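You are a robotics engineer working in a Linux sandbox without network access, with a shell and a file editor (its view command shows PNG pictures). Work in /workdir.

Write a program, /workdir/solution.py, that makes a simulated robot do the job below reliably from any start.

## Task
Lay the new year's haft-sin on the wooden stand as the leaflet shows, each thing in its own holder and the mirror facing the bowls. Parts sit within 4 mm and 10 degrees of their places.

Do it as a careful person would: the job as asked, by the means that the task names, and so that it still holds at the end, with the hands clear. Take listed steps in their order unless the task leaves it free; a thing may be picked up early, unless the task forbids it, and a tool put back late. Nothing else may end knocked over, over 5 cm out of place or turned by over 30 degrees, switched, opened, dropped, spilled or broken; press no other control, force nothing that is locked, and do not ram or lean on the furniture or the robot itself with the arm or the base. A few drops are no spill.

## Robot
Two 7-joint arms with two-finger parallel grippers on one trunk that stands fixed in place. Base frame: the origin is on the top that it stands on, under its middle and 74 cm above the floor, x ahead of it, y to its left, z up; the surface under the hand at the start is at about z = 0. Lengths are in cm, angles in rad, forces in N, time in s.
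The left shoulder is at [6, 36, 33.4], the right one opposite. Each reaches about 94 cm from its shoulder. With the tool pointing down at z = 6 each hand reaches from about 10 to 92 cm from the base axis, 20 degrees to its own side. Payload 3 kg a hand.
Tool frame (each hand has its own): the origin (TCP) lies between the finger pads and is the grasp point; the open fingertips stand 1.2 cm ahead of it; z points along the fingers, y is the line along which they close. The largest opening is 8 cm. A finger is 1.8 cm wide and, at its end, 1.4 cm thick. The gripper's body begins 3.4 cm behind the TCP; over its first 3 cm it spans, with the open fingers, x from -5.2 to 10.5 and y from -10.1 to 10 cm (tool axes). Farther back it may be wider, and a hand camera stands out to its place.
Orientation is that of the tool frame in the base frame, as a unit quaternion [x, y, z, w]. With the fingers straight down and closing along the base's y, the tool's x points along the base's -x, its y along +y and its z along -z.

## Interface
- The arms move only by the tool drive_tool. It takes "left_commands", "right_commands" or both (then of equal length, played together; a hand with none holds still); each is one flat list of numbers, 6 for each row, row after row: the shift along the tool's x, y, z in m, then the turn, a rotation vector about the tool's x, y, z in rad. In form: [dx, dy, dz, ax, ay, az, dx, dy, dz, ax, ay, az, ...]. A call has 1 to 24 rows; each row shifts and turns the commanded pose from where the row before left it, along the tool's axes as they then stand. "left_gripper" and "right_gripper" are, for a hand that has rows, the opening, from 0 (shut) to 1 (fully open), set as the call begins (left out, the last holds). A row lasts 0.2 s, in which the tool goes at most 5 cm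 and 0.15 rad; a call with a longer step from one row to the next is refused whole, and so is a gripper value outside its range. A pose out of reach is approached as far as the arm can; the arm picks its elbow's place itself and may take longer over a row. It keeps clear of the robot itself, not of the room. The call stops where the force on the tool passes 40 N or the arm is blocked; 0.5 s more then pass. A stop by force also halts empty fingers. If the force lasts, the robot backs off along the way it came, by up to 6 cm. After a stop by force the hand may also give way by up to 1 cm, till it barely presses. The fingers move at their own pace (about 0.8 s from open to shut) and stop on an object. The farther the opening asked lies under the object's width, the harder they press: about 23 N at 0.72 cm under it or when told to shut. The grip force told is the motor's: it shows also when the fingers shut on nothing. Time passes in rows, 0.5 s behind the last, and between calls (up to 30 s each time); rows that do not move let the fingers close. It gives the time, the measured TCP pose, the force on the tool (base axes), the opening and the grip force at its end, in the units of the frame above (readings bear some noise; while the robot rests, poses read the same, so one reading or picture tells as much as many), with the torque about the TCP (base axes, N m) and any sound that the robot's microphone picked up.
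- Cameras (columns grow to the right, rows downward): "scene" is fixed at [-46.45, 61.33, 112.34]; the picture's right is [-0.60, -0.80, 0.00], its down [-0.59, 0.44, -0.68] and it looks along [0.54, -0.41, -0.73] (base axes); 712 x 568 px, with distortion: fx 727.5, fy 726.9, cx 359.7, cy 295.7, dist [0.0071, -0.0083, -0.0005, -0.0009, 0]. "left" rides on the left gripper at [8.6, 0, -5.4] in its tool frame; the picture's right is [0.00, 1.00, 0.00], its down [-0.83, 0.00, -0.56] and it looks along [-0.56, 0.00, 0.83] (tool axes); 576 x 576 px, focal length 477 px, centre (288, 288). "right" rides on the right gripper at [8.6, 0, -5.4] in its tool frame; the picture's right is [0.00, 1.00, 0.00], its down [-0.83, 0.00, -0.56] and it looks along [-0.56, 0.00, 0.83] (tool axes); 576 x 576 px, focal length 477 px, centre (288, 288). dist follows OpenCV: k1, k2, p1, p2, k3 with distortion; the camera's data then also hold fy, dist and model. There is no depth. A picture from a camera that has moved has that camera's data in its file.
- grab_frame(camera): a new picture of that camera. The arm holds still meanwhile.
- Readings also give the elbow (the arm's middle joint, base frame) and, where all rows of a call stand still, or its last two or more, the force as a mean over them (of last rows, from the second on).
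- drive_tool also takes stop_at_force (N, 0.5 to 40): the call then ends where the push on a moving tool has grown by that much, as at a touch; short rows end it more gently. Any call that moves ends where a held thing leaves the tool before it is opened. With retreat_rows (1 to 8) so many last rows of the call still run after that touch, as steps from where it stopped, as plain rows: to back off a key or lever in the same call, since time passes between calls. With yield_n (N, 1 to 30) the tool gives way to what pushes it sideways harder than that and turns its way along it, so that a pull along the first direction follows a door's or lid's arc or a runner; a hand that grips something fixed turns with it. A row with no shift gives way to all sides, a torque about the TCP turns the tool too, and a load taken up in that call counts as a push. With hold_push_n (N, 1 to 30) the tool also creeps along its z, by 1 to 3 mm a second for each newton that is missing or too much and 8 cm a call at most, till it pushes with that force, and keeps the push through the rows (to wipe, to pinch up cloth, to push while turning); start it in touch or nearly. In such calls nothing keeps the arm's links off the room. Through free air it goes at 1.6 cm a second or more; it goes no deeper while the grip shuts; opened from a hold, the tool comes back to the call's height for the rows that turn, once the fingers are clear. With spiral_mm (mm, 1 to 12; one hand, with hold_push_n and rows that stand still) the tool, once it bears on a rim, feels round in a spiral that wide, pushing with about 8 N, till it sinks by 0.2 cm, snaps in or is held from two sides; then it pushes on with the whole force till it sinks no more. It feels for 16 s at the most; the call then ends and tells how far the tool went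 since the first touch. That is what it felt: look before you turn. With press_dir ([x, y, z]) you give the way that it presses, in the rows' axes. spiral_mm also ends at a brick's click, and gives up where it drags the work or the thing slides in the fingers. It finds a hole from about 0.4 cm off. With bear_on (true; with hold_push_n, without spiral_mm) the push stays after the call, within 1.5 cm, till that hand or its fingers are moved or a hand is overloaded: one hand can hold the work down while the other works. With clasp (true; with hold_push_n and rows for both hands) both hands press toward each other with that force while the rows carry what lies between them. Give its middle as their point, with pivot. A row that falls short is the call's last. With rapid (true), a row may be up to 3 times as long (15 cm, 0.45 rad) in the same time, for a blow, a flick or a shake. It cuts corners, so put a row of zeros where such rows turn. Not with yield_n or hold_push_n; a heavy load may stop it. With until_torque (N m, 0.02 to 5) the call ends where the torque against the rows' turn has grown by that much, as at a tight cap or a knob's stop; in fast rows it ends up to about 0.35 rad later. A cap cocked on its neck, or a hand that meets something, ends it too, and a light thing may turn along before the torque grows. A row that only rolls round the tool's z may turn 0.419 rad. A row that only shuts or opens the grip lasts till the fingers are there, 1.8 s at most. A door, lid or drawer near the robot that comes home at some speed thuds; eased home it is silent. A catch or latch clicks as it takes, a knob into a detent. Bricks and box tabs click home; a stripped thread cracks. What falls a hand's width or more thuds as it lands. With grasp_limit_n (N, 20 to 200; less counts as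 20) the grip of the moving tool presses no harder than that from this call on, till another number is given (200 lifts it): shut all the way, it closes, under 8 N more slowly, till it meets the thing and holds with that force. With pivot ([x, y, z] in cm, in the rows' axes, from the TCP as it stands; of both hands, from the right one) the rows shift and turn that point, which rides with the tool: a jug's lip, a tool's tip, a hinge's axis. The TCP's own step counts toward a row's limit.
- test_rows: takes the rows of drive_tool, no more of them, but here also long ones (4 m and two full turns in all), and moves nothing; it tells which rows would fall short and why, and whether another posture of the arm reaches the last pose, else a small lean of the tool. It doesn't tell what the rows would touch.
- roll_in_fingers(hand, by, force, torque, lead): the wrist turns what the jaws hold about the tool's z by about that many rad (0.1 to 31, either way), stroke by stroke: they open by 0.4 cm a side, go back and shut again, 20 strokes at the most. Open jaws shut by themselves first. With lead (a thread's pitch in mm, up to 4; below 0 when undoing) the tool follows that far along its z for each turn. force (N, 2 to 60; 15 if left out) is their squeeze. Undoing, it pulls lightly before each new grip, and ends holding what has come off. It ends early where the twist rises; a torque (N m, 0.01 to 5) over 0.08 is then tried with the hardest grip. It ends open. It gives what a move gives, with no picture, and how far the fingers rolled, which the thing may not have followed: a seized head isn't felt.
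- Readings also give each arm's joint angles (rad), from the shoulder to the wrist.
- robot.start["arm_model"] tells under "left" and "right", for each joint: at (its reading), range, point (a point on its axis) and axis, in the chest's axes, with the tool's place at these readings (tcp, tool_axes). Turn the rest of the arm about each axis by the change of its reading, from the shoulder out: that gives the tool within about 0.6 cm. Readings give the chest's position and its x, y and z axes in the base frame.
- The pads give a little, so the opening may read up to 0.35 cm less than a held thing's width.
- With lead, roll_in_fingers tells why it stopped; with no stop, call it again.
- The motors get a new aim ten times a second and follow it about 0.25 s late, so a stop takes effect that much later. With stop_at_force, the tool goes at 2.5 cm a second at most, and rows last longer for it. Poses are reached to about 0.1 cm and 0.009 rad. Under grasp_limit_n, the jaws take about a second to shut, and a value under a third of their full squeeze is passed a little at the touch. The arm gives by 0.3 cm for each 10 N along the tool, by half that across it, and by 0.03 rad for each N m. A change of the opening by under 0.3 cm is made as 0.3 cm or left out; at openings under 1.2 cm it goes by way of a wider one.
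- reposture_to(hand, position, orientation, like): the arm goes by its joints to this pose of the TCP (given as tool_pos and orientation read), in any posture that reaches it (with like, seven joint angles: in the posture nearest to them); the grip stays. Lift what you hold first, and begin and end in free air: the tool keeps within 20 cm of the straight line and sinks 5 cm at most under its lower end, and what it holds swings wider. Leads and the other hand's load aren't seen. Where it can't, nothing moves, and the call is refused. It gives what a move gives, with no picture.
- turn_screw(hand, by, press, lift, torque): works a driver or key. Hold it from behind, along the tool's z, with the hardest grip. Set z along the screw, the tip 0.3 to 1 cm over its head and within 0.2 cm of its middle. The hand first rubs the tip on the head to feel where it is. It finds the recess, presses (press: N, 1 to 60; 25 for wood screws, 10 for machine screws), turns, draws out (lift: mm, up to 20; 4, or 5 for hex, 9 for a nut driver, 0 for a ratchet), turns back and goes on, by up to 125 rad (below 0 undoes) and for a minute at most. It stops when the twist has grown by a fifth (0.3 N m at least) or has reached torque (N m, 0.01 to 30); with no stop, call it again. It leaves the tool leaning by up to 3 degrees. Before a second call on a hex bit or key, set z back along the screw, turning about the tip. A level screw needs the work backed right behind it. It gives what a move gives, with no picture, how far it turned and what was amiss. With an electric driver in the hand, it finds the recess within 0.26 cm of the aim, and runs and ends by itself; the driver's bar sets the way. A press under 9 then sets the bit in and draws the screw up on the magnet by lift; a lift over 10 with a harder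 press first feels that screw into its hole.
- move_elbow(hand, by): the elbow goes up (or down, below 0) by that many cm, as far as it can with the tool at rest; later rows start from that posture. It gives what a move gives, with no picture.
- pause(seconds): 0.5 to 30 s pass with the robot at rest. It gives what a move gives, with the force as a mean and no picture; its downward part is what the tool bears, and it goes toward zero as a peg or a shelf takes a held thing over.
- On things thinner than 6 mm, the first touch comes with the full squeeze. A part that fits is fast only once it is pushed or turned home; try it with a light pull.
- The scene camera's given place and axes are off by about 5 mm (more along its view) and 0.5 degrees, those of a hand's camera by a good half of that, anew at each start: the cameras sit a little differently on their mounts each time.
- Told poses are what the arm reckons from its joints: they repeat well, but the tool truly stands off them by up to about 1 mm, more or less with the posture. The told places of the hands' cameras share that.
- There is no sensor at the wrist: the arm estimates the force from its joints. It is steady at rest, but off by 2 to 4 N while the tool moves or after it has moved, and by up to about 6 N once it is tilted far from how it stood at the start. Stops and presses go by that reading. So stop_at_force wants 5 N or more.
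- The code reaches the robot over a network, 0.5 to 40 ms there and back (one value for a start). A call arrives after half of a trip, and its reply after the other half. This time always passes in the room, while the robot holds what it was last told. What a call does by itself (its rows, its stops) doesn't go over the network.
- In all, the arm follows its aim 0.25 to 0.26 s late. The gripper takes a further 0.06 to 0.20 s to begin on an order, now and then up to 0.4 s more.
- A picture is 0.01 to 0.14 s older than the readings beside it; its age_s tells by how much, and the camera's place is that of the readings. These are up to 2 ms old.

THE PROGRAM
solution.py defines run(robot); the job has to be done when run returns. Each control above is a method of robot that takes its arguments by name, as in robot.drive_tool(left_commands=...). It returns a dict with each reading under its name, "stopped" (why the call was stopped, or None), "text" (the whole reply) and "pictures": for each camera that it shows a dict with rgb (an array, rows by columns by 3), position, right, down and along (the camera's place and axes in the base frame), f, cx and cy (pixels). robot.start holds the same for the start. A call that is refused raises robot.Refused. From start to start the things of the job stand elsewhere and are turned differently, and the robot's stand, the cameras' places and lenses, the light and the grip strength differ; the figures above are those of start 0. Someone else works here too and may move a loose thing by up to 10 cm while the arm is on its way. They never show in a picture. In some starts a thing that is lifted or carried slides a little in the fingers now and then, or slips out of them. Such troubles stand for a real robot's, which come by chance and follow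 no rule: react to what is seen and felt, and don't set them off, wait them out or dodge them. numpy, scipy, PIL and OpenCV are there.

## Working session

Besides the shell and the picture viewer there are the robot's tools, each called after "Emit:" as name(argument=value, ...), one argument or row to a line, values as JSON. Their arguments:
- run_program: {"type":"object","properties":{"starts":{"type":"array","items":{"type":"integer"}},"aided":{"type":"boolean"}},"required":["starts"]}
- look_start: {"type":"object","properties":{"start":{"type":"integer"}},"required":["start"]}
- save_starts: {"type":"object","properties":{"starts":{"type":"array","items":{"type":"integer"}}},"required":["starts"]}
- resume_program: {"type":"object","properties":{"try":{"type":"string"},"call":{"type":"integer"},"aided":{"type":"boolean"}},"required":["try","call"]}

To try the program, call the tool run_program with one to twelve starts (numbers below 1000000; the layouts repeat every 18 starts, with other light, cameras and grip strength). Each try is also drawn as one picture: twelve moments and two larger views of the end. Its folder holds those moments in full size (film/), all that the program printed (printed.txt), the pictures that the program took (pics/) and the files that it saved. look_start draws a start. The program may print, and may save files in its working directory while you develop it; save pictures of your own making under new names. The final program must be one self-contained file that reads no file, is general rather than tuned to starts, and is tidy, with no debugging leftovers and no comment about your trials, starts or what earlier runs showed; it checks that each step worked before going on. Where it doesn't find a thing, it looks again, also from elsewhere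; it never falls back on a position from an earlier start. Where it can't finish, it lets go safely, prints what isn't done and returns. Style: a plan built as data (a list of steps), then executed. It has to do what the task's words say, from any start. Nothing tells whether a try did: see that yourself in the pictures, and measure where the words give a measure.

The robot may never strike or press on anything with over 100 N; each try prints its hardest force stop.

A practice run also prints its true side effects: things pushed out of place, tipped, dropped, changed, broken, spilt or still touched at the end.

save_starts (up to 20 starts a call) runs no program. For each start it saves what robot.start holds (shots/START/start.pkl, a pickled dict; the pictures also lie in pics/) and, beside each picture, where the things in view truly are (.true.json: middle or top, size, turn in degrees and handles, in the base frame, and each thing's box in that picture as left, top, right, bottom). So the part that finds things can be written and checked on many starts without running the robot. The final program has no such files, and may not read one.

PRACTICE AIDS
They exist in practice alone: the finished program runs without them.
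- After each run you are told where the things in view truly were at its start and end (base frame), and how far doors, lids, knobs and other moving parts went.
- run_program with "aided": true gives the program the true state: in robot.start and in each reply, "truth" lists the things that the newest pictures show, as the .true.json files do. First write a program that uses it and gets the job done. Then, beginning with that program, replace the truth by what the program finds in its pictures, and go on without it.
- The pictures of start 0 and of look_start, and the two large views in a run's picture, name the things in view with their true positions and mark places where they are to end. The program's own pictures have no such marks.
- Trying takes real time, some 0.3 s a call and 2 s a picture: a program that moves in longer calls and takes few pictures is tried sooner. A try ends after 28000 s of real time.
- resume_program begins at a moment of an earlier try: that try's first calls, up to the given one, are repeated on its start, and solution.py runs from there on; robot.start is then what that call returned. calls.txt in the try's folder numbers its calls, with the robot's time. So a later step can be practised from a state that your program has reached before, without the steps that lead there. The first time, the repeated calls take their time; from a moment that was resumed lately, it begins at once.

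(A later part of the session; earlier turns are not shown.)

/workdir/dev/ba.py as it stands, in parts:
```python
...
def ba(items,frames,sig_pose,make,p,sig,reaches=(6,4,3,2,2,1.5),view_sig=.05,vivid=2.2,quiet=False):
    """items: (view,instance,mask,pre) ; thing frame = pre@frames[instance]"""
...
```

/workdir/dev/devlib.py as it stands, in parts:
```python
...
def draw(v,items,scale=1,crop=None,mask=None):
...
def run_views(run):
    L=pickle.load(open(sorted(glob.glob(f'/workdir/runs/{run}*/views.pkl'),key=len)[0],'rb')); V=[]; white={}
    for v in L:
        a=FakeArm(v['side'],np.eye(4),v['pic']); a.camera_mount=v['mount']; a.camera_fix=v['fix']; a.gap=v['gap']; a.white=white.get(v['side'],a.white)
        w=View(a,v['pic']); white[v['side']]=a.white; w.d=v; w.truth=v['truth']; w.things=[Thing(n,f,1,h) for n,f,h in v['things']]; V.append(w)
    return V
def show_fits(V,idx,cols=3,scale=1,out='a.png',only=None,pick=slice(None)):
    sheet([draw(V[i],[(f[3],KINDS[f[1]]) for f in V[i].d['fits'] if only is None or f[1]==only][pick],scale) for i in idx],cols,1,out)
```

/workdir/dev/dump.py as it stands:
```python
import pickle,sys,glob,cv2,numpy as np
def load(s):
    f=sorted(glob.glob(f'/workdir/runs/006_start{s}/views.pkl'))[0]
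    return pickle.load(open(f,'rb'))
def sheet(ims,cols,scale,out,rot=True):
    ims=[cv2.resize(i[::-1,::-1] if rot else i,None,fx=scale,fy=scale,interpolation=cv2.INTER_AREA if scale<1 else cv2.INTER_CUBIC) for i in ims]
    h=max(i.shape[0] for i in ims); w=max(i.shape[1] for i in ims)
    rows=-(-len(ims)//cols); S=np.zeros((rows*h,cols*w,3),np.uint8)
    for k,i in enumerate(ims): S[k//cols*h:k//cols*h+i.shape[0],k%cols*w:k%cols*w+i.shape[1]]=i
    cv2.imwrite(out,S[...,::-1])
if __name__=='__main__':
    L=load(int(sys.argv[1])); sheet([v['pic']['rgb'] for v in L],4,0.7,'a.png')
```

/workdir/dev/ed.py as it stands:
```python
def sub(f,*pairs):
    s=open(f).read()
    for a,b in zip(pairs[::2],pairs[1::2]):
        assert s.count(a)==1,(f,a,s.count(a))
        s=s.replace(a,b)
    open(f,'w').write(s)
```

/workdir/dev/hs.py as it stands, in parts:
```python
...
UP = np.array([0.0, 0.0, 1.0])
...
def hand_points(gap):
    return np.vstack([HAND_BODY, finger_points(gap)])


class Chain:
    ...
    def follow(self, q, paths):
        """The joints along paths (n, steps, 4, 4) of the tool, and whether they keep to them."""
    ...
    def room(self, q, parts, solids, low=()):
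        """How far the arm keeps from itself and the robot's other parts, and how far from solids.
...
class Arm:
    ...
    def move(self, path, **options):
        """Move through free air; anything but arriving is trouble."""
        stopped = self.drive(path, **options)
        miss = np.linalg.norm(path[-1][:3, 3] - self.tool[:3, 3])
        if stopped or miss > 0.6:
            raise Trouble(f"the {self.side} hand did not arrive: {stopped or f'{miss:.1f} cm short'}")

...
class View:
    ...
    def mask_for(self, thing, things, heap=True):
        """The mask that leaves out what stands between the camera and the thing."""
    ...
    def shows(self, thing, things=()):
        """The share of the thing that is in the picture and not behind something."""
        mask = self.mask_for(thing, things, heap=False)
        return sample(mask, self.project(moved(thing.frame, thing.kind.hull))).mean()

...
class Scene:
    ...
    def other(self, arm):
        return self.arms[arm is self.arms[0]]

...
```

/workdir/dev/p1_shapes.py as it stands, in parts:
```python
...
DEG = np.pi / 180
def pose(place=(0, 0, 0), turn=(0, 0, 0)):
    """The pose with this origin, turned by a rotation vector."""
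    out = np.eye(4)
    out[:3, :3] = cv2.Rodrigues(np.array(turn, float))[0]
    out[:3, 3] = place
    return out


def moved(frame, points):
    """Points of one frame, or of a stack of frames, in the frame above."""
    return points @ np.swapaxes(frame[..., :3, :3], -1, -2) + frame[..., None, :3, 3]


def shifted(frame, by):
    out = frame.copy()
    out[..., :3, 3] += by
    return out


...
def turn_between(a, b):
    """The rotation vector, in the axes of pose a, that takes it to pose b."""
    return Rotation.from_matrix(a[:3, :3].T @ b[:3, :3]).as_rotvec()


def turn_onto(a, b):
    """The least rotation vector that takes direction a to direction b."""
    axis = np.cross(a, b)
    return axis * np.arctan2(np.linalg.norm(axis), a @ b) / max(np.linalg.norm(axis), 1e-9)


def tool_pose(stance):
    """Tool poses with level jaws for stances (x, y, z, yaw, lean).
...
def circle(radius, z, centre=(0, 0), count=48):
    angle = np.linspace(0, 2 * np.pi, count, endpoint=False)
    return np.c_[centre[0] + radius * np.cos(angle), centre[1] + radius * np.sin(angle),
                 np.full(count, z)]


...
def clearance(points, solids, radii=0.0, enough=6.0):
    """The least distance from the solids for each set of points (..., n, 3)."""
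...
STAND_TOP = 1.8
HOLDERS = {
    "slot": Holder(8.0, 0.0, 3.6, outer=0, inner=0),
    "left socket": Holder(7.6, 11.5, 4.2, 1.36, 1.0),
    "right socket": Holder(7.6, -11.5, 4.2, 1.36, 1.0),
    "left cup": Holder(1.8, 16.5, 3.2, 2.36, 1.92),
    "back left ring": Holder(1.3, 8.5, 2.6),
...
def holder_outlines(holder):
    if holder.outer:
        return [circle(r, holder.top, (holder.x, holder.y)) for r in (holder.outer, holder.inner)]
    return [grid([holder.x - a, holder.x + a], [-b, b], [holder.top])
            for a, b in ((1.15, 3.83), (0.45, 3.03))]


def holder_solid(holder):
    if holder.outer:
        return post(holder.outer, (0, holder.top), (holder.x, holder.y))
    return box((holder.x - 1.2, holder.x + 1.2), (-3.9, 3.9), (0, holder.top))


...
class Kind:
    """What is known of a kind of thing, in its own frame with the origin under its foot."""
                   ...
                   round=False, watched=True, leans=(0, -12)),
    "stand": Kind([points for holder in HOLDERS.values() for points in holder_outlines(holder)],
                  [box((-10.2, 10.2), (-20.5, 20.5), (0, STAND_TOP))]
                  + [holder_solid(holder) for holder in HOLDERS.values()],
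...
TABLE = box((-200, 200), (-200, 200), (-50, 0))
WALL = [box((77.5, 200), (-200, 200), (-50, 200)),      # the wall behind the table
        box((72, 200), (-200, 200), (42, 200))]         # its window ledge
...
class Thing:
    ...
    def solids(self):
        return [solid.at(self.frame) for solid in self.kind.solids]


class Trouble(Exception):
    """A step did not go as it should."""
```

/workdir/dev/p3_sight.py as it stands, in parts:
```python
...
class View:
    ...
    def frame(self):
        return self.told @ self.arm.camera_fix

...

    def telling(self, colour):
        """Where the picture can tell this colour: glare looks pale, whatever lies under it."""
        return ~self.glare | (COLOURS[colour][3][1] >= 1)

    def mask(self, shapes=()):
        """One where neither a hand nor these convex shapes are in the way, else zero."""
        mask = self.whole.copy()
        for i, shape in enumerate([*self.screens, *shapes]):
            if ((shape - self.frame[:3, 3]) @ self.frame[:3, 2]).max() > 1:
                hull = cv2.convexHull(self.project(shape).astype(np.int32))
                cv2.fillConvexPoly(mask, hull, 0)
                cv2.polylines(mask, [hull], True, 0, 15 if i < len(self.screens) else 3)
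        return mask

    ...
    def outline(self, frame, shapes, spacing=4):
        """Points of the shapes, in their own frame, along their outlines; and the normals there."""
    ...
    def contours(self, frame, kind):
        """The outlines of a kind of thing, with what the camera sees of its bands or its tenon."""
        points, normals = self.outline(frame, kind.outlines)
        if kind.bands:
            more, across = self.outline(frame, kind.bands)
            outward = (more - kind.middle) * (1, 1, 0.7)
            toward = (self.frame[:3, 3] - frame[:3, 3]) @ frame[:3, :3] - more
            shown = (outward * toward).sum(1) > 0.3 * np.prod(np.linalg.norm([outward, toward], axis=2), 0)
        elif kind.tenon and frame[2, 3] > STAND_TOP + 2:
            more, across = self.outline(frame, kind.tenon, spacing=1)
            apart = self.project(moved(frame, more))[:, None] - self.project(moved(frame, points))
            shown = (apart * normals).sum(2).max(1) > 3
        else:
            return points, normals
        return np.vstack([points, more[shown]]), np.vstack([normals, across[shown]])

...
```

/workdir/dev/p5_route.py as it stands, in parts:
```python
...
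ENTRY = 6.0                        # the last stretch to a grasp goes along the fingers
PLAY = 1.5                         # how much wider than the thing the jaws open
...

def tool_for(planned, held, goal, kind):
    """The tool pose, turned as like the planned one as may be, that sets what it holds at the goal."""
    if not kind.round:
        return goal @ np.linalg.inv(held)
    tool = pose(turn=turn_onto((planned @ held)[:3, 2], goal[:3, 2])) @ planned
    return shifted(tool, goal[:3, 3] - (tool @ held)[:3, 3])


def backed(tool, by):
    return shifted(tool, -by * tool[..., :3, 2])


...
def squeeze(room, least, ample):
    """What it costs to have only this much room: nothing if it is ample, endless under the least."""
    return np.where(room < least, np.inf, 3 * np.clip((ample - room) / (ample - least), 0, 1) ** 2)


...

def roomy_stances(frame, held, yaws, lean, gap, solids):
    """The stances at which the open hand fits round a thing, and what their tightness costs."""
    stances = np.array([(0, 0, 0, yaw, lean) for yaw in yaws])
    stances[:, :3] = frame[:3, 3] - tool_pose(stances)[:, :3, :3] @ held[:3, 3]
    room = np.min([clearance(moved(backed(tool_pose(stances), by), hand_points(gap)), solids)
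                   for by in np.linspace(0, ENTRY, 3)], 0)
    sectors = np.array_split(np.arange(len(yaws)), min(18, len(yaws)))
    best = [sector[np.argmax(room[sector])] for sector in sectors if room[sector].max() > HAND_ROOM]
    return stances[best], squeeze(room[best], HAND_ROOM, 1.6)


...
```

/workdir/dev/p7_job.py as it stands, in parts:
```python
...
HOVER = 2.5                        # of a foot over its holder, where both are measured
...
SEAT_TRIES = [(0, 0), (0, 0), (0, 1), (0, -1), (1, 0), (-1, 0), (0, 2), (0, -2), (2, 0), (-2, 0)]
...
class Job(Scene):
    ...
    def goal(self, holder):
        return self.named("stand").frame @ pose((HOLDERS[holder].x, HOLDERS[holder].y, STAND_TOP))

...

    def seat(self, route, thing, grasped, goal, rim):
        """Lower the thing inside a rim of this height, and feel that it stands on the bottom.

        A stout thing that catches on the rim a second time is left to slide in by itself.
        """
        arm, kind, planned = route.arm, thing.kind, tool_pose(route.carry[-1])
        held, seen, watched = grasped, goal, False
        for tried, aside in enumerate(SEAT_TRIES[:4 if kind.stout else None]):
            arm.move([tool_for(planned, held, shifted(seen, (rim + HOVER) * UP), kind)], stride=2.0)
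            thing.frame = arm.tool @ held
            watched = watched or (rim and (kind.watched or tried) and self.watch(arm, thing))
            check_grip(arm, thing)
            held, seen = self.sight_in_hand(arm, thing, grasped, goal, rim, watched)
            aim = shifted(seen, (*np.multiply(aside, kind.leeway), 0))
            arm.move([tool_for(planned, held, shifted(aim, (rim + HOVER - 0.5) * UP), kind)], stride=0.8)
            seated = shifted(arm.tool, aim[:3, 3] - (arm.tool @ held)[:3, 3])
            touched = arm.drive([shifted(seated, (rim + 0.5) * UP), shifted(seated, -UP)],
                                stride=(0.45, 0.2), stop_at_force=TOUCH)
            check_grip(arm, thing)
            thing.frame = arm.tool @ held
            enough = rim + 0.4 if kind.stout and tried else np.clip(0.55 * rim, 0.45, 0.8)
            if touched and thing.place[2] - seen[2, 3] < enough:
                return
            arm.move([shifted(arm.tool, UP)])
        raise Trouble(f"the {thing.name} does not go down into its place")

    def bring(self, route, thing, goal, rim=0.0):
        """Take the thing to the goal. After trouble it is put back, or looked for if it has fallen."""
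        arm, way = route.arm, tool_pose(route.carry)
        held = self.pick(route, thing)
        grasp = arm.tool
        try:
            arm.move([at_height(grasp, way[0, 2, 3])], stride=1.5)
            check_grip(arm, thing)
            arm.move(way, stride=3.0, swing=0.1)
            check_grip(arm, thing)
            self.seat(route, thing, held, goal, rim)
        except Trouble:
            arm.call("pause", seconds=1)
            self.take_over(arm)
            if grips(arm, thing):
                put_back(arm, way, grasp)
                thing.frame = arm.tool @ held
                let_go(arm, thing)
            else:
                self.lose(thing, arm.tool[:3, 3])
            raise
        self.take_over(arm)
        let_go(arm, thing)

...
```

View /workdir/dev/a.png

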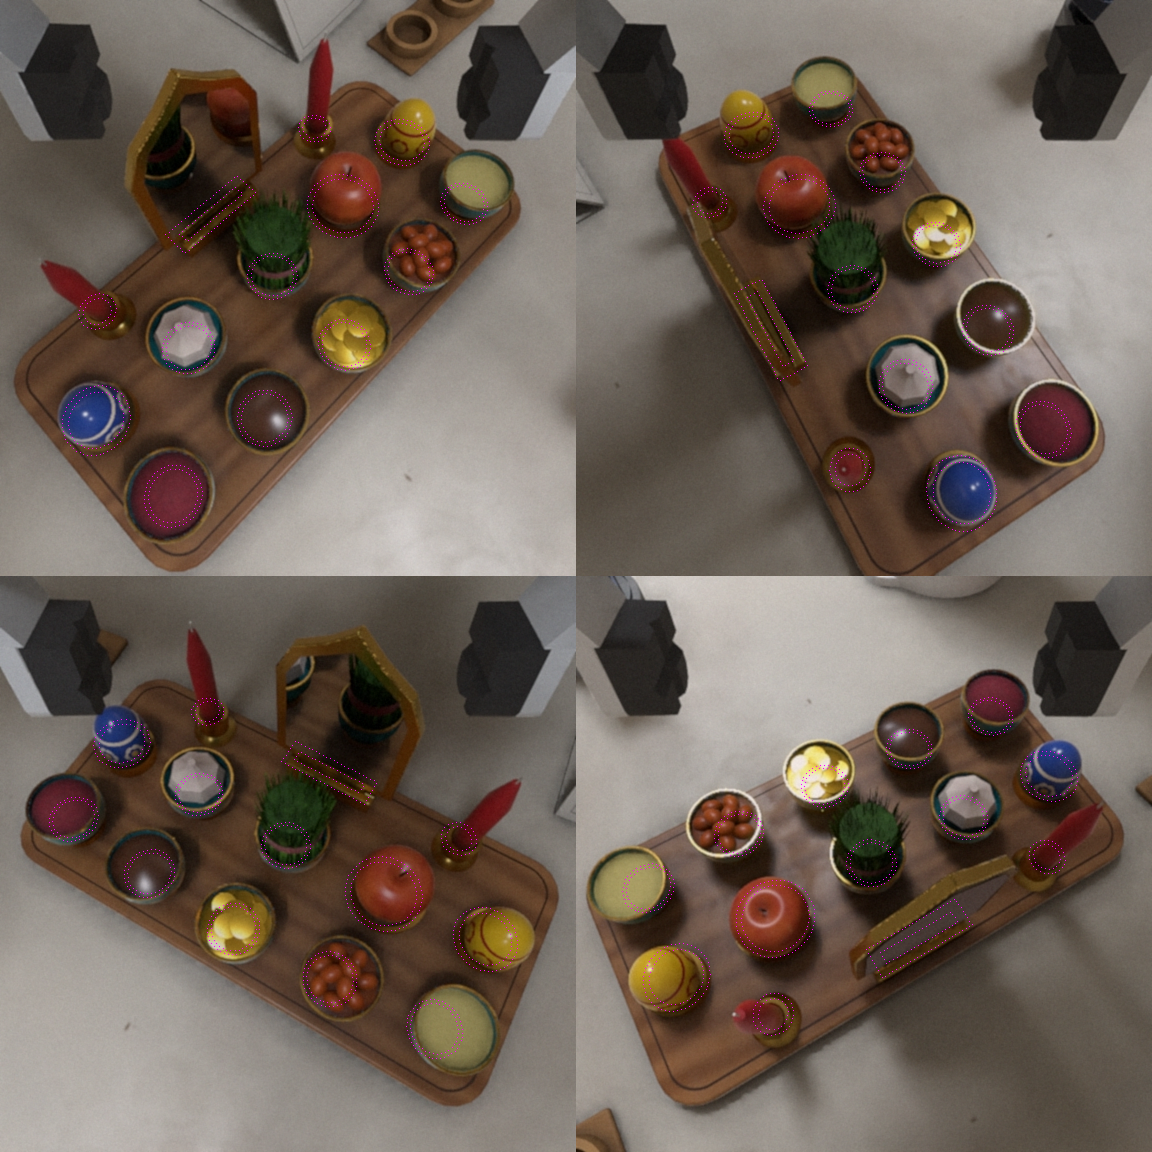

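```bash
cd /workdir && sed -n '/LAY apple/,/LAY yellow/p' runs/021_start4/trace.txt | cut -c1-190; sed -n '236,266p' runs/021_start4/calls.txt | cut -c1-160; cd dev; export OMP_NUM_THREADS=1 OPENBLAS_NUM_THREADS=1 && python -c "
from devlib import *
V=run_views('021_start4')
for i in range(38,46): print(i,V[i].d['side'],V[i].d['call'],[(t['centre'],t['tilt']) for t in V[i].truth if t['name']=='brass mirror'])
show_fits(V,[42,43,44,45],2,1,only='garlic')
"
```

```text
LAY apple back right ring t 287.5 call 197
  route ('left', array([ 41.13,  62.15,  17.79, 120.  , -24.  ]), array([  34.65,    1.46,   17.79, -148.  ,  -24.  ]), np.float64(8.4))
   v[37] pick apple q0.74 a0.52 change [-0.11  0.06  0.    0.    0.    0.  ] tilt 0.0 err [0.   0.13 0.  ] truetilt 0
  held [-1.01  0.    2.66] gap 5.35
   v38 stand a0.69 [-0.09 -0.01 -0.01]
   v[38] sight_in_hand apple q0.61 a0.70 change [ 0.14  0.05 -0.26  0.   -0.   -0.  ] tilt 0.7 err [-0.05 -0.11 -0.24] truetilt 0
   touch miss [ 0.01  0.02 -0.26] gap 5.35 True
   v[39] sits apple q1.00 a0.77 change [ 0.17  0.13  0.   -0.21 -0.3  -0.  ] tilt 0.4 err [ 0.13 -0.11  0.  ] truetilt 0
  sits True off [0.17 0.13 0.  ]
LAY garlic back left ring t 337.3 call 225
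  route ('right', array([ 30.7 , -31.29,  15.84,   0.  , -24.  ]), array([ 34.64,  18.46,  15.84, 148.  , -24.  ]), np.float64(9.0))
   v[41] pick garlic q0.97 a0.98 change [-0.05 -0.    0.    0.    0.    0.  ] tilt 0.0 err [-0.04 -0.02  0.  ] truetilt 0
  held [-1.33  0.    3.05] gap 5.42
   v42 stand a0.74 [ 0.09 -0.02  0.02]
   v[42] sight_in_hand garlic q0.94 a0.71 change [ 0.01 -0.01  0.08 -0.08  6.48 -0.  ] tilt 6.6 err [0.09 0.02 0.33] truetilt 6
   touch miss [-0.02  0.02  0.51] gap 5.39 True
  watch True [46.98 21.81 33.08]
   v43 stand a0.75 [ 0.05 -0.03  0.01]
   v44 stand a0.66 [ 0.13  0.08 -0.02]
   v[43, 44] sight_in_hand garlic q0.90 a0.71 change [ 0.01 -0.01  0.08 -0.    6.58  0.  ] tilt 0.9 err [ 0.06 -0.04  0.03] truetilt 0
   v[43, 44] sight_in_hand garlic q0.66 a0.49 change [ 0.09 -0.02 -0.11  1.77  7.22  0.  ] tilt 2.2 err [-0.01 -0.   -0.16] truetilt 0
   touch miss [-0.03  0.03  0.43] gap 5.39 True
   v[45] sits garlic q0.96 a0.67 change [-0.14  0.03  0.   -0.49  1.15  0.  ] tilt 1.3 err [ 0.01 -0.01  0.  ] truetilt 0
  sits True off [-0.14  0.03  0.  ]
LAY yellow egg right cup t 400.8 call 264
236 358.1 s pause
237 358.1 s grab_frame
238 359.0 s drive_tool
239 361.5 s drive_tool
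240 363.0 s drive_tool
241 365.3 s drive_tool
242 369.0 s drive_tool
243 372.7 s drive_tool
244 374.0 s drive_tool
245 375.0 s pause
246 375.1 s grab_frame
247 376.0 s drive_tool
248 378.6 s drive_tool
249 379.3 s drive_tool
250 380.0 s drive_tool
251 383.8 s reposture_to
252 385.4 s reposture_to
253 386.4 s pause
254 386.5 s grab_frame
255 387.7 s pause
256 387.7 s grab_frame
257 388.7 s drive_tool
258 391.4 s drive_tool
259 394.9 s reposture_to
260 396.8 s reposture_to
261 397.9 s drive_tool
262 399.8 s drive_tool
263 400.8 s pause
264 400.8 s grab_frame
265 405.2 s drive_tool
266 406.1 s drive_tool
38 left 218 [([41.2, 10.0, 10.1], 0)]
39 left 225 [([41.2, 10.0, 10.1], 0)]
40 right 234 [([41.2, 10.0, 10.1], 0)]
41 right 237 [([41.2, 10.0, 10.1], 0)]
42 right 246 [([41.2, 10.0, 10.1], 0)]
43 right 254 [([41.8, 10.0, 10.1], 4)]
44 left 256 [([41.8, 10.0, 10.1], 4)]
45 right 264 [([41.8, 9.9, 10.1], 4)]
```

View /workdir/dev/a.png

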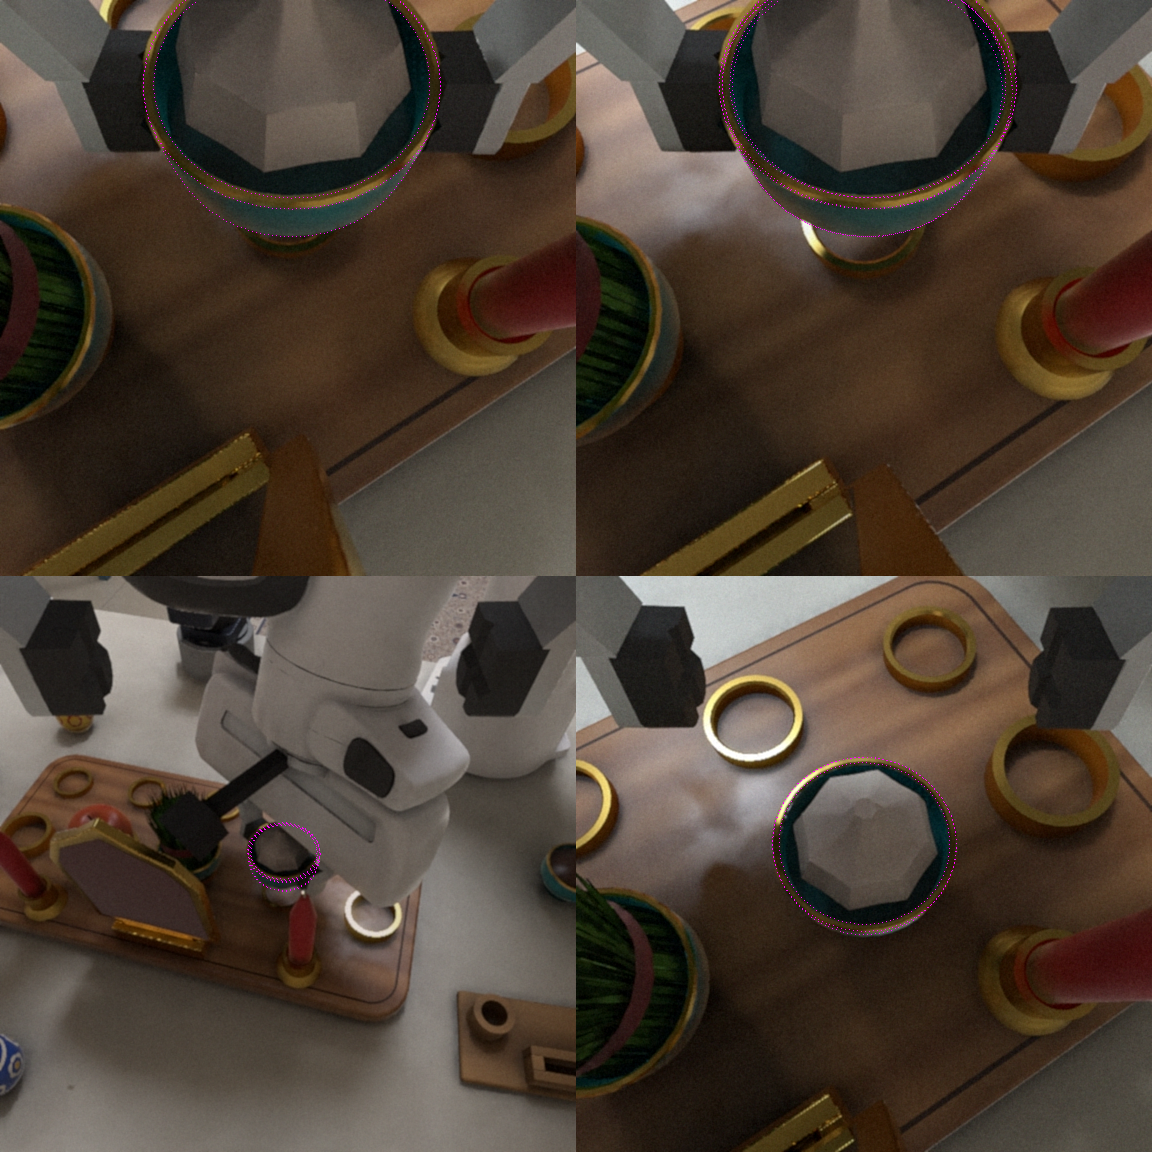

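```bash
cd /workdir/dev; export OMP_NUM_THREADS=1 OPENBLAS_NUM_THREADS=1; cat ba.py; python -c "
from devlib import *
V=run_views('021_start4')
for i in (42,43):
    v=V[i]; m=[t for t in v.things if t.name=='mirror'][0]
    print(i,[round(float(clearance(moved(shifted(v.tool,-z*UP),hand_points(5.5)),m.solids())),2) for z in (0,1,2,3,3.3)])
"
```

```text
from devlib import *
def ba(items,frames,sig_pose,make,p,sig,reaches=(6,4,3,2,2,1.5),view_sig=.05,vivid=2.2,quiet=False):
    """items: (view,instance,mask,pre) ; thing frame = pre@frames[instance]"""
    p=np.array(p,float); p0=p.copy(); n=len(p); m=len(frames); d=np.zeros((m,6)); e=np.zeros((len(items),3))
    N=n+6*m+3*len(items)
    pr=1/np.r_[sig*np.ones(n),np.maximum(np.broadcast_to(sig_pose,(m,6)).ravel(),1e-4),np.full(3*len(items),view_sig)]**2
    for reach in reaches:
        rows=[];rhs=[];S=make(p); Sd=[make(p+1e-3*np.eye(n)[j]) for j in range(n)]; tot=0
        for k,(v,i,mask) in enumerate(items):
            place=lambda dd,ee:shifted(frames[i]@pose(dd[:3],dd[3:]),ee); G=place(d[i],e[k])
            for si,shape in enumerate(S):
                uv=v.project(moved(G,shape)); o=cv2.convexHull(uv.astype('f4'),returnPoints=False)[:,0]; o2=np.roll(o,-1)
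                ed=uv[o2]-uv[o]; l=np.linalg.norm(ed,axis=1); c=np.cumsum(l); t=np.linspace(0,c[-1]-1e-3,int(min(300,c[-1]/4)+2)); s=np.searchsorted(c,t,'right'); w=((c[s]-t)/l[s])[:,None]
                Nn=ed[s,::-1]*(1,-1)/l[s,None]; at=lambda sh,G:v.project(moved(G,sh[o][s]*w+sh[o2][s]*(1-w)))
                u=at(shape,G); st=v.edges(u,Nn,reach,mask,vivid); off=nearest_edges(st,reach); ok=~np.isnan(off); tot+=(~np.isnan(st).any(1)).sum()
                J=np.zeros((len(u),N))
                for j in range(n): J[:,j]=((at(Sd[j][si],G)-u)*Nn).sum(1)/1e-3
                for j in range(6): J[:,n+6*i+j]=((at(shape,place(d[i]+1e-4*np.eye(6)[j],e[k]))-u)*Nn).sum(1)/1e-4
                for j in range(3): J[:,n+6*m+3*k+j]=((at(shape,place(d[i],e[k]+1e-3*np.eye(3)[j]))-u)*Nn).sum(1)/1e-3
                rows.append(J[ok]); rhs.append(off[ok])
        J=np.vstack(rows); r=np.concatenate(rhs); x=np.zeros(N); cur=np.r_[p-p0,d.ravel(),e.ravel()]
        for _ in range(6):
            w=.1/(1+((r-J@x)/(reach/3))**2); x=np.linalg.solve((J.T*w)@J+np.diag(pr),(J.T*w)@r-pr*cur)
        p=p+x[:n]; d=d+x[n:n+6*m].reshape(-1,6); e=e+x[n+6*m:].reshape(-1,3)
    with np.printoptions(precision=3): print('p',p,'medres %.2f'%np.median(abs(r-J@x)),'agree %.2f'%((abs(r-J@x)<1).sum()/tot),'n',len(items),'view rms',e.std(0),'pose mean',d.mean(0),'rms',d.std(0))
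    return p,[shifted(frames[i]@pose(d[i,:3],d[i,3:]),e[k]) for k,(v,i,mask) in enumerate(items)],d
42 [1.03, 0.98, 0.89, 0.61, 0.61]
43 [0.15, 0.15, -0.02, -0.29, -0.29]
```

```bash
cd /workdir/dev; export OMP_NUM_THREADS=1 OPENBLAS_NUM_THREADS=1; cat > t_board.py <<'E'
from ba import *
def slab(a,b,r,z):
    c=circle(r,z,count=32); c[:,:2]+=np.sign(c[:,:2]+1e-9*np.array([1,1]))*(a-r,b-r); return c
def make(p):
    a,b,r,z0,z1,bev,z2=p
    return [np.vstack([slab(a,b,r,z0),slab(a,b,r,z1),slab(a-bev,b-bev,r-bev,z2)])]
items=[];frames=[]
for k,run in enumerate(('021_start3','021_start4')):
    V=run_views(run); st=[t for t in V[20].things if t.name=='stand'][0]; frames.append(st.frame)
    for i,v in enumerate(V):
        if i<15: v.arm.camera_fix=[w for w in V[15:] if w.d['side']==v.d['side']][0].arm.camera_fix; th=V[15].things
        else: th=v.things
        if v.arm.gap>7.9 and v.shows(st)>.5:
            s=[t for t in th if t.name=='stand'][0]; items.append((v,k,v.mask_for(s,th)))
p,F,d=ba(items,frames,(.02,.02,1e-4,1e-4,1e-4,1e-3),make,[10.2,20.5,2.5,0.1,1.5,0.2,1.8],np.array([.3,.3,1,.3,.3,.2,.001]),vivid=1.0,view_sig=.03)
sel=list(range(0,len(items),max(1,len(items)//4)))[:4]
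sheet([draw(items[i][0],[(F[i],make(p))],1) for i in sel],2,1,'a.png')
E
python t_board.py
```

```text
p [10.186 20.49   3.101  0.08   1.691  0.09   1.8  ] medres 0.37 agree 0.74 n 70 view rms [0.014 0.008 0.004] pose mean [-0.014  0.002  0.    -0.    -0.    -0.   ] rms [0.002 0.008 0.    0.    0.    0.   ]
```

View /workdir/dev/a.png

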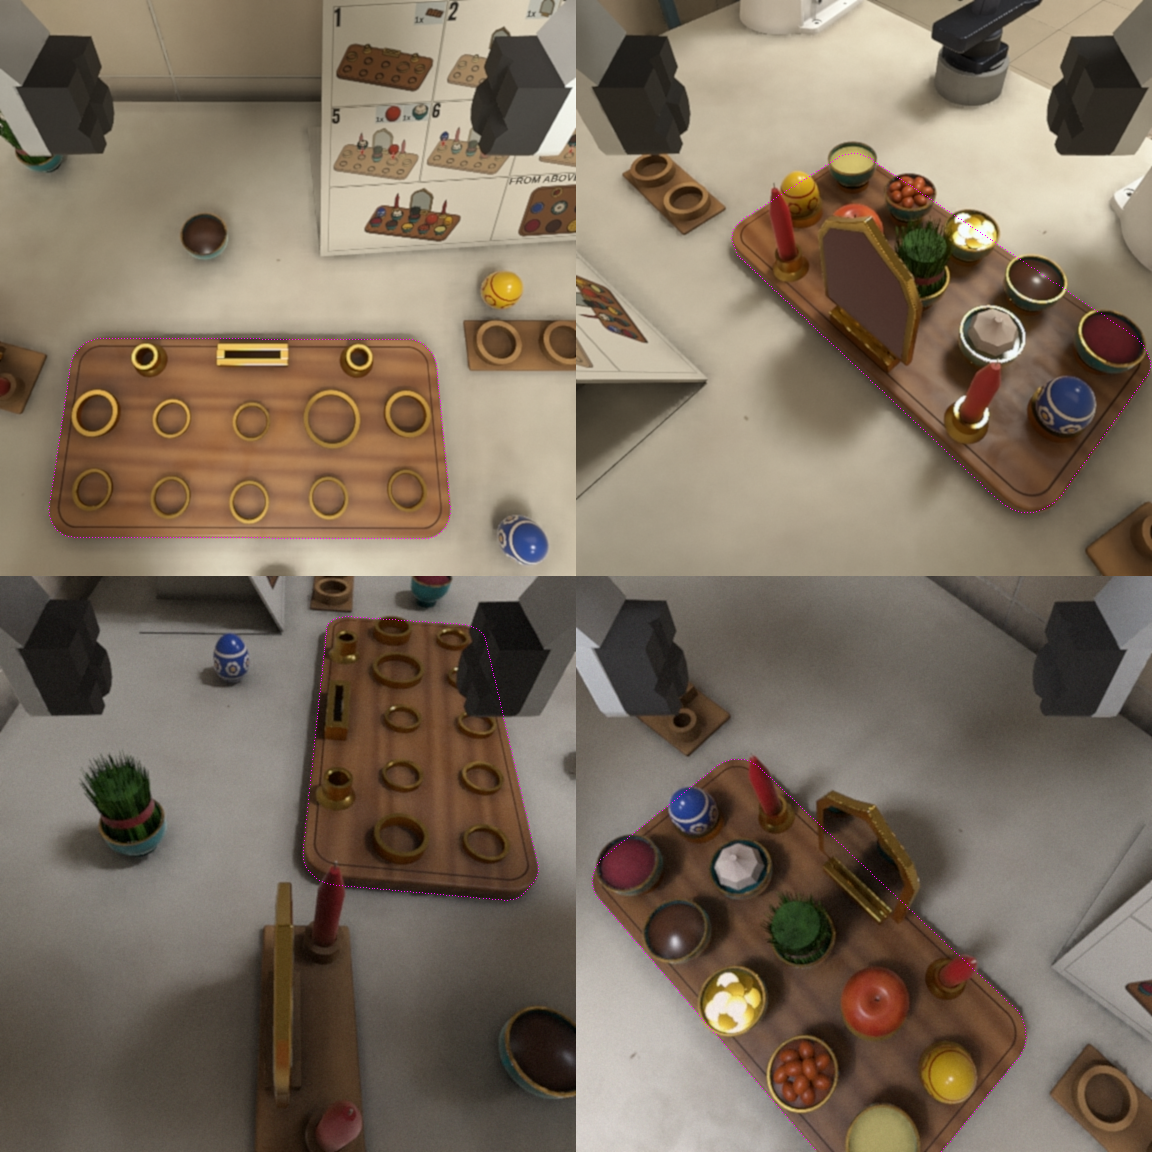

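```bash
cd /workdir; for s in 3 4; do grep -E "^LAY|touch miss|sight_in_hand" runs/021_start$s/trace.txt | awk '/^LAY/{n=$2}/sight_in_hand/{sub(/.*err/,"");e=$0}/touch/{print n,"err",e,$0}' | cut -c1-120; done; cat dev/t_cal.py | head -30
```

```text
mirror err  [ 0.06  0.15 -0.14] truetilt 0    touch miss [ 0.04 -0.   -0.03] gap 0.8 True
candle err  [-0.01  0.03  0.09] truetilt 1    touch miss [ 0.02 -0.06  0.08] gap 1.78 True
candle err  [0.08 0.08 0.11] truetilt 1    touch miss [ 0.06 -0.04  0.03] gap 1.76 True
wheatgrass err  [-0.04  0.11  0.07] truetilt 1    touch miss [ 0.04 -0.02  0.05] gap 5.42 True
apple err  [ 0.01  0.15 -0.14] truetilt 0    touch miss [ 0.07  0.07 -0.21] gap 5.34 True
garlic err  [-0.03 -0.12 -0.01] truetilt 0    touch miss [-0.06 -0.07  0.6 ] gap 5.44 True
garlic err  [-0.    0.07  0.37] truetilt 1    touch miss [0.04 0.06 0.68] gap 5.44 True
yellow err  [0.09 0.   0.02] truetilt 0    touch miss [ 0.02 -0.01  0.03] gap 4.1 True
blue err  [0.1  0.12 0.11] truetilt 0    touch miss [-0.09 -0.04  0.12] gap 4.1 True
samanu err  [-0.06 -0.03  0.2 ] truetilt 1    touch miss [ 0.12 -0.04  0.13] gap 5.4 True
sumac err  [0.04 0.1  0.06] truetilt 0    touch miss [0.02 0.   0.12] gap 5.44 True
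vinegar err  [ 0.12 -0.02  0.08] truetilt 0    touch miss [0.03 0.04 0.05] gap 5.46 True
oleaster err  [-0.02  0.05  0.05] truetilt 0    touch miss [-0.05  0.02  0.06] gap 5.42 True
coins err  [-0.05  0.05  0.04] truetilt 0    touch miss [ 0.03 -0.01 -0.05] gap 5.44 True
mirror err  [ 0.1   0.06 -0.05] truetilt 0    touch miss [-0.03 -0.01 -0.02] gap 0.8 True
candle err  [0.06 0.   0.05] truetilt 1    touch miss [ 0.02 -0.02  0.07] gap 1.78 True
candle err  [0.23 0.1  0.14] truetilt 1    touch miss [0.06 0.04 0.15] gap 1.75 True
wheatgrass err  [0.07 0.01 0.08] truetilt 1    touch miss [ 0.   -0.06  0.07] gap 5.46 True
apple err  [-0.05 -0.11 -0.24] truetilt 0    touch miss [ 0.01  0.02 -0.26] gap 5.35 True
garlic err  [0.09 0.02 0.33] truetilt 6    touch miss [-0.02  0.02  0.51] gap 5.39 True
garlic err  [-0.01 -0.   -0.16] truetilt 0    touch miss [-0.03  0.03  0.43] gap 5.39 True
yellow err  [ 0.32  0.   -0.1 ] truetilt 0    touch miss [ 0.06 -0.08 -0.07] gap 4.17 True
blue err  [0.04 0.05 0.08] truetilt 1    touch miss [-0.11  0.08  0.08] gap 4.13 True
samanu err  [ 0.14 -0.05  0.05] truetilt 0    touch miss [ 0.    0.02 -0.06] gap 5.42 True
sumac err  [-0.07  0.03  0.16] truetilt 1    touch miss [0.08 0.01 0.07] gap 5.42 True
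vinegar err  [ 0.17 -0.01  0.16] truetilt 0    touch miss [-0.01 -0.07  0.18] gap 5.46 True
oleaster err  [ 0.02 -0.1   0.01] truetilt 1    touch miss [-0.02  0.   -0.05] gap 5.42 True
coins err  [ 0.04 -0.1   0.05] truetilt 1    touch miss [-0.    0.06  0.06] gap 5.42 True
mirror err  [-0.1   0.06 -0.2 ] truetilt 0    touch miss [ 0.01 -0.04 -0.05] gap 0.8 True
from devlib import *
FX={}; OLD=pickle.load(open('fx_old.pkl','rb')); E={0:[],1:[]}
for s in range(18,30):
    arms,V,T=views_of(s)
    st=[t for t in T if t['name']=='wooden stand']
    sy=st[0]['centre'][1] if st else -10
    for side,a in arms.items():
        W=[v for v in V if v.arm is a and v.tag=='calib']; t0=time.time()
        f=calibrate(W,Thing('stand',pose((33.2+.5,sy-.5,0),(0,0,.01))))
        per=[fit_outline([v],[v.mask()],KINDS['stand'],f.frame,[.2,.2,.2,0,0,.005]).frame[:3,3]-f.frame[:3,3] for v in W]
        print(s,side,vec(f.frame)[[0,1,5]]-(33.2,sy,0),'%.2f %.2f'%(f.agreed,f.seen),vec(a.camera_fix),vec(a.camera_fix)-vec(OLD[s,side]),np.abs(per).max(0))
        FX[s,side]=a.camera_fix
pickle.dump(FX,open('fx.pkl','wb'))
```

```bash
cd /workdir/dev; export OMP_NUM_THREADS=1 OPENBLAS_NUM_THREADS=1; cp fx.pkl fx_old.pkl; python - <<'E'
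from ed import sub
sub('p1_shapes.py',
'''def holder_solid(holder):''','''def board_edge(inset, z):
    corners = circle(3.1 - inset, z, count=32)
    return corners + np.copysign((7.09, 17.39, 0), corners)


def holder_solid(holder):''',
'''    "stand": Kind([points for holder in HOLDERS.values() for points in holder_outlines(holder)],
''','''    "stand": Kind([np.vstack([board_edge(0, 0.08), board_edge(0, 1.7), board_edge(0.1, STAND_TOP)]),
                   *[points for holder in HOLDERS.values() for points in holder_outlines(holder)]],
''')
sub('p3_sight.py',
'''        points, normals = self.outline(frame, kind.outlines)
        if kind.bands:''','''        ahead = [shape for shape in kind.outlines if self.depth(moved(frame, shape)).min() > 1]
        points, normals = self.outline(frame, ahead or kind.outlines)
        if kind.bands:''',
'''    def telling(self, colour):''','''    def depth(self, points):
        return (points - self.frame[:3, 3]) @ self.frame[:3, 2]

    def telling(self, colour):''',
'''            if ((shape - self.frame[:3, 3]) @ self.frame[:3, 2]).max() > 1:''','''            if self.depth(shape).max() > 1:''')
sub('p5_route.py',
'''def tool_for(planned, held, goal, kind):
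    """The tool pose, turned as like the planned one as may be, that sets what it holds at the goal."""
    if not kind.round:
        return goal @ np.linalg.inv(held)
    tool = pose(turn=turn_onto((planned @ held)[:3, 2], goal[:3, 2])) @ planned
    return shifted(tool, goal[:3, 3] - (tool @ held)[:3, 3])


''','',
'''def roomy_stances(frame, held, yaws, lean, gap, solids):''','''def hand_room(tools, gap, solids):
    """The room that the open hand has at these poses and on its way to them."""
    return np.min([clearance(moved(backed(tools, by), hand_points(gap)), solids)
                   for by in np.linspace(0, ENTRY, 3)], 0)


def roomy_stances(frame, held, yaws, lean, gap, solids):''',
'''    room = np.min([clearance(moved(backed(tool_pose(stances), by), hand_points(gap)), solids)
                   for by in np.linspace(0, ENTRY, 3)], 0)
    sectors''','''    room = hand_room(tool_pose(stances), gap, solids)
    sectors''')
sub('p7_job.py',
'''    def seat(self, route, thing, grasped, goal, rim):''','''    def setting(self, arm, thing, held, goal):
        """The tool pose, turned as little as may be, that sets what it holds at the goal.

        Where that is tight the hand goes round the thing, or leaves a stout one askew to settle by itself.
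        """
        kind, carried = thing.kind, arm.tool @ held
        turn = turn_onto(carried[:3, 2], goal[:3, 2]) if kind.round else carried[:3, :3] @ turn_between(carried, goal)
        ways = [(yaw, share) for yaw in (np.arange(-24, 25, 4) * DEG if kind.round else [0])
                for share in ((1, 0.5, 0) if kind.stout else [1])]
        tools = np.array([pose(turn=yaw * UP) @ pose(turn=share * turn) @ arm.tool for yaw, share in ways])
        tools = shifted(tools, goal[:3, 3] - (tools @ held)[:, :3, 3])
        solids = [TABLE] + [solid for other in self.things if other is not thing for solid in other.solids()]
        postures, reached = arm.chain.follow(np.tile(arm.joints, (len(tools), 1)), tools[:, None])
        links = arm.chain.room(postures[:, 0], [], WALL, solids)[1]
        costs = (squeeze(hand_room(tools, kind.width + PLAY, solids), 0, 0.8) + squeeze(links, 0, 2) + 9 * ~reached
                 + [4 * abs(yaw) + 25 * (1 - share) * np.linalg.norm(turn) for yaw, share in ways])
        if costs.min() == np.inf:
            raise Trouble(f"the hand has no room to set the {thing.name} down as it holds it")
        return tools[np.argmin(costs)]

    def seat(self, arm, thing, grasped, goal, rim):''',
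'''        arm, kind, planned = route.arm, thing.kind, tool_pose(route.carry[-1])
        held, seen, watched = grasped, goal, False
        for tried, aside in enumerate(SEAT_TRIES[:4 if kind.stout else None]):
            arm.move([tool_for(planned, held, shifted(seen, (rim + HOVER) * UP), kind)], stride=2.0)
''','''        kind, held, seen, watched = thing.kind, grasped, goal, False
        for tried, aside in enumerate(SEAT_TRIES[:4 if kind.stout else None]):
            arm.move([shifted(self.setting(arm, thing, held, seen), (rim + HOVER) * UP)], stride=2.0)
''',
'''            arm.move([tool_for(planned, held, shifted(aim, (rim + HOVER - 0.5) * UP), kind)], stride=0.8)
''','''            arm.move([shifted(self.setting(arm, thing, held, aim), (rim + HOVER - 0.5) * UP)], stride=0.8)
''',
'self.seat(route, thing, held, goal, rim)','self.seat(arm, thing, held, goal, rim)')
E
./build.sh; python t_cal.py 2>&1 | cut -c1-170
```

```text
18 left [-0.1   0.    0.05] 0.89 1.00 [ 0.05  0.14  0.13 -0.18 -0.07  0.04] [ 0.    0.   -0.    0.01 -0.    0.  ] [0.03 0.02 0.06]
18 right [-0.01 -0.02 -0.02] 0.83 0.99 [0.22 0.14 0.05 0.04 0.01 0.12] [-0.   -0.   -0.01  0.    0.   -0.01] [0.04 0.04 0.09]
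19 left [0.03 0.09 0.26] 0.89 0.87 [ 0.09 -0.05 -0.21  0.26  0.28 -0.42] [-0.    0.   -0.    0.01  0.   -0.  ] [0.02 0.02 0.09]
19 right [0.03 0.06 0.02] 0.92 0.97 [-0.26 -0.01  0.66  0.18  0.09  0.08] [ 0.    0.   -0.    0.01 -0.01  0.01] [0.01 0.02 0.04]
20 left [-0.01  0.06  0.05] 0.92 0.99 [ 0.07  0.1   0.01 -0.15  0.1  -0.05] [ 0.    0.   -0.    0.01 -0.01  0.  ] [0.02 0.01 0.06]
20 right [0.03 0.03 0.1 ] 0.90 1.00 [-0.07  0.05 -1.   -0.1   0.13  0.15] [ 0.    0.   -0.    0.01 -0.    0.  ] [0.04 0.01 0.04]
21 left [0.06 0.02 0.  ] 0.86 1.00 [-0.12  0.05  0.02 -0.04 -0.01 -0.33] [ 0.    0.   -0.    0.01 -0.    0.  ] [0.02 0.01 0.03]
21 right [ 0.09 -0.   -0.14] 0.89 1.00 [-0.08 -0.35  0.02 -0.1   0.3   0.02] [ 0.    0.   -0.    0.02 -0.    0.01] [0.01 0.01 0.02]
22 left [ 0.07 -0.08 -0.09] 0.91 1.00 [-0.04  0.43 -0.41  0.1  -0.   -0.12] [ 0.    0.    0.    0.01 -0.    0.01] [0.02 0.03 0.08]
22 right [ 0.06 -0.05 -0.07] 0.88 1.00 [-0.14  0.14 -0.07  0.    0.21 -0.06] [ 0.    0.   -0.    0.01  0.    0.  ] [0.05 0.01 0.07]
23 left [ 0.02 -0.04  0.04] 0.90 0.94 [-0.02 -0.1   0.52  0.11  0.06 -0.04] [ 0.    0.   -0.    0.01  0.    0.01] [0.01 0.01 0.04]
23 right [ 0.01 -0.01 -0.12] 0.92 1.00 [ 0.34 -0.23 -0.03  0.01 -0.41  0.17] [0.   0.   0.   0.01 0.   0.  ] [0.01 0.01 0.02]
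24 left [-0.01  0.05  0.04] 0.89 1.00 [-0.36  0.08 -0.55 -0.13 -0.1   0.23] [ 0.    0.   -0.    0.01 -0.   -0.  ] [0.02 0.01 0.05]
24 right [ 0.02  0.01 -0.  ] 0.88 1.00 [ 0.01  0.16 -0.51  0.04 -0.04  0.03] [ 0.   -0.   -0.    0.   -0.01 -0.  ] [0.06 0.03 0.09]
25 left [-0.   -0.02  0.09] 0.88 0.96 [-0.13  0.22 -0.4  -0.31  0.03 -0.06] [ 0. -0. -0.  0. -0.  0.] [0.01 0.02 0.09]
25 right [ 0.04  0.   -0.14] 0.87 0.98 [-0.04 -0.4   0.25 -0.02 -0.08  0.03] [-0.    0.   -0.    0.01  0.   -0.02] [0.01 0.01 0.04]
26 left [-0.03 -0.06 -0.16] 0.89 0.67 [-0.08 -0.07 -0.69 -0.02 -0.05  0.07] [ 0.    0.   -0.    0.01 -0.01 -0.  ] [0.04 0.04 0.05]
26 right [-0.07 -0.03 -0.03] 0.90 0.99 [-0.31 -0.07  0.01 -0.17 -0.06  0.06] [ 0.    0.   -0.    0.01  0.    0.  ] [0.04 0.03 0.07]
27 left [-0.04 -0.04  0.02] 0.93 1.00 [ 0.03  0.15 -0.56 -0.04  0.04 -0.11] [-0.  0. -0.  0.  0.  0.] [0.03 0.02 0.05]
27 right [-0.04 -0.06  0.12] 0.93 1.00 [-0.18  0.05 -0.18 -0.25 -0.01 -0.08] [ 0.    0.   -0.    0.01  0.    0.01] [0.02 0.02 0.05]
28 left [ 0.06  0.04 -0.18] 0.87 0.88 [-0.   -0.01 -0.8   0.2  -0.05  0.  ] [ 0.    0.   -0.    0.01 -0.01  0.  ] [0.04 0.03 0.07]
28 right [ 0.15  0.02 -0.03] 0.89 1.00 [ 0.06  0.15 -0.2   0.07  0.13  0.32] [-0.    0.    0.    0.01  0.   -0.  ] [0.03 0.03 0.06]
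29 left [-0.12 -0.02  0.01] 0.81 0.67 [-0.03 -0.07 -0.29  0.25  0.13  0.18] [ 0.01  0.01 -0.01  0.09 -0.05  0.01] [0.06 0.04 0.09]
29 right [-0.04  0.04  0.05] 0.88 1.00 [-0.01 -0.1   0.01  0.02  0.21  0.22] [-0.    0.   -0.    0.01  0.    0.  ] [0.02 0.01 0.03]
```

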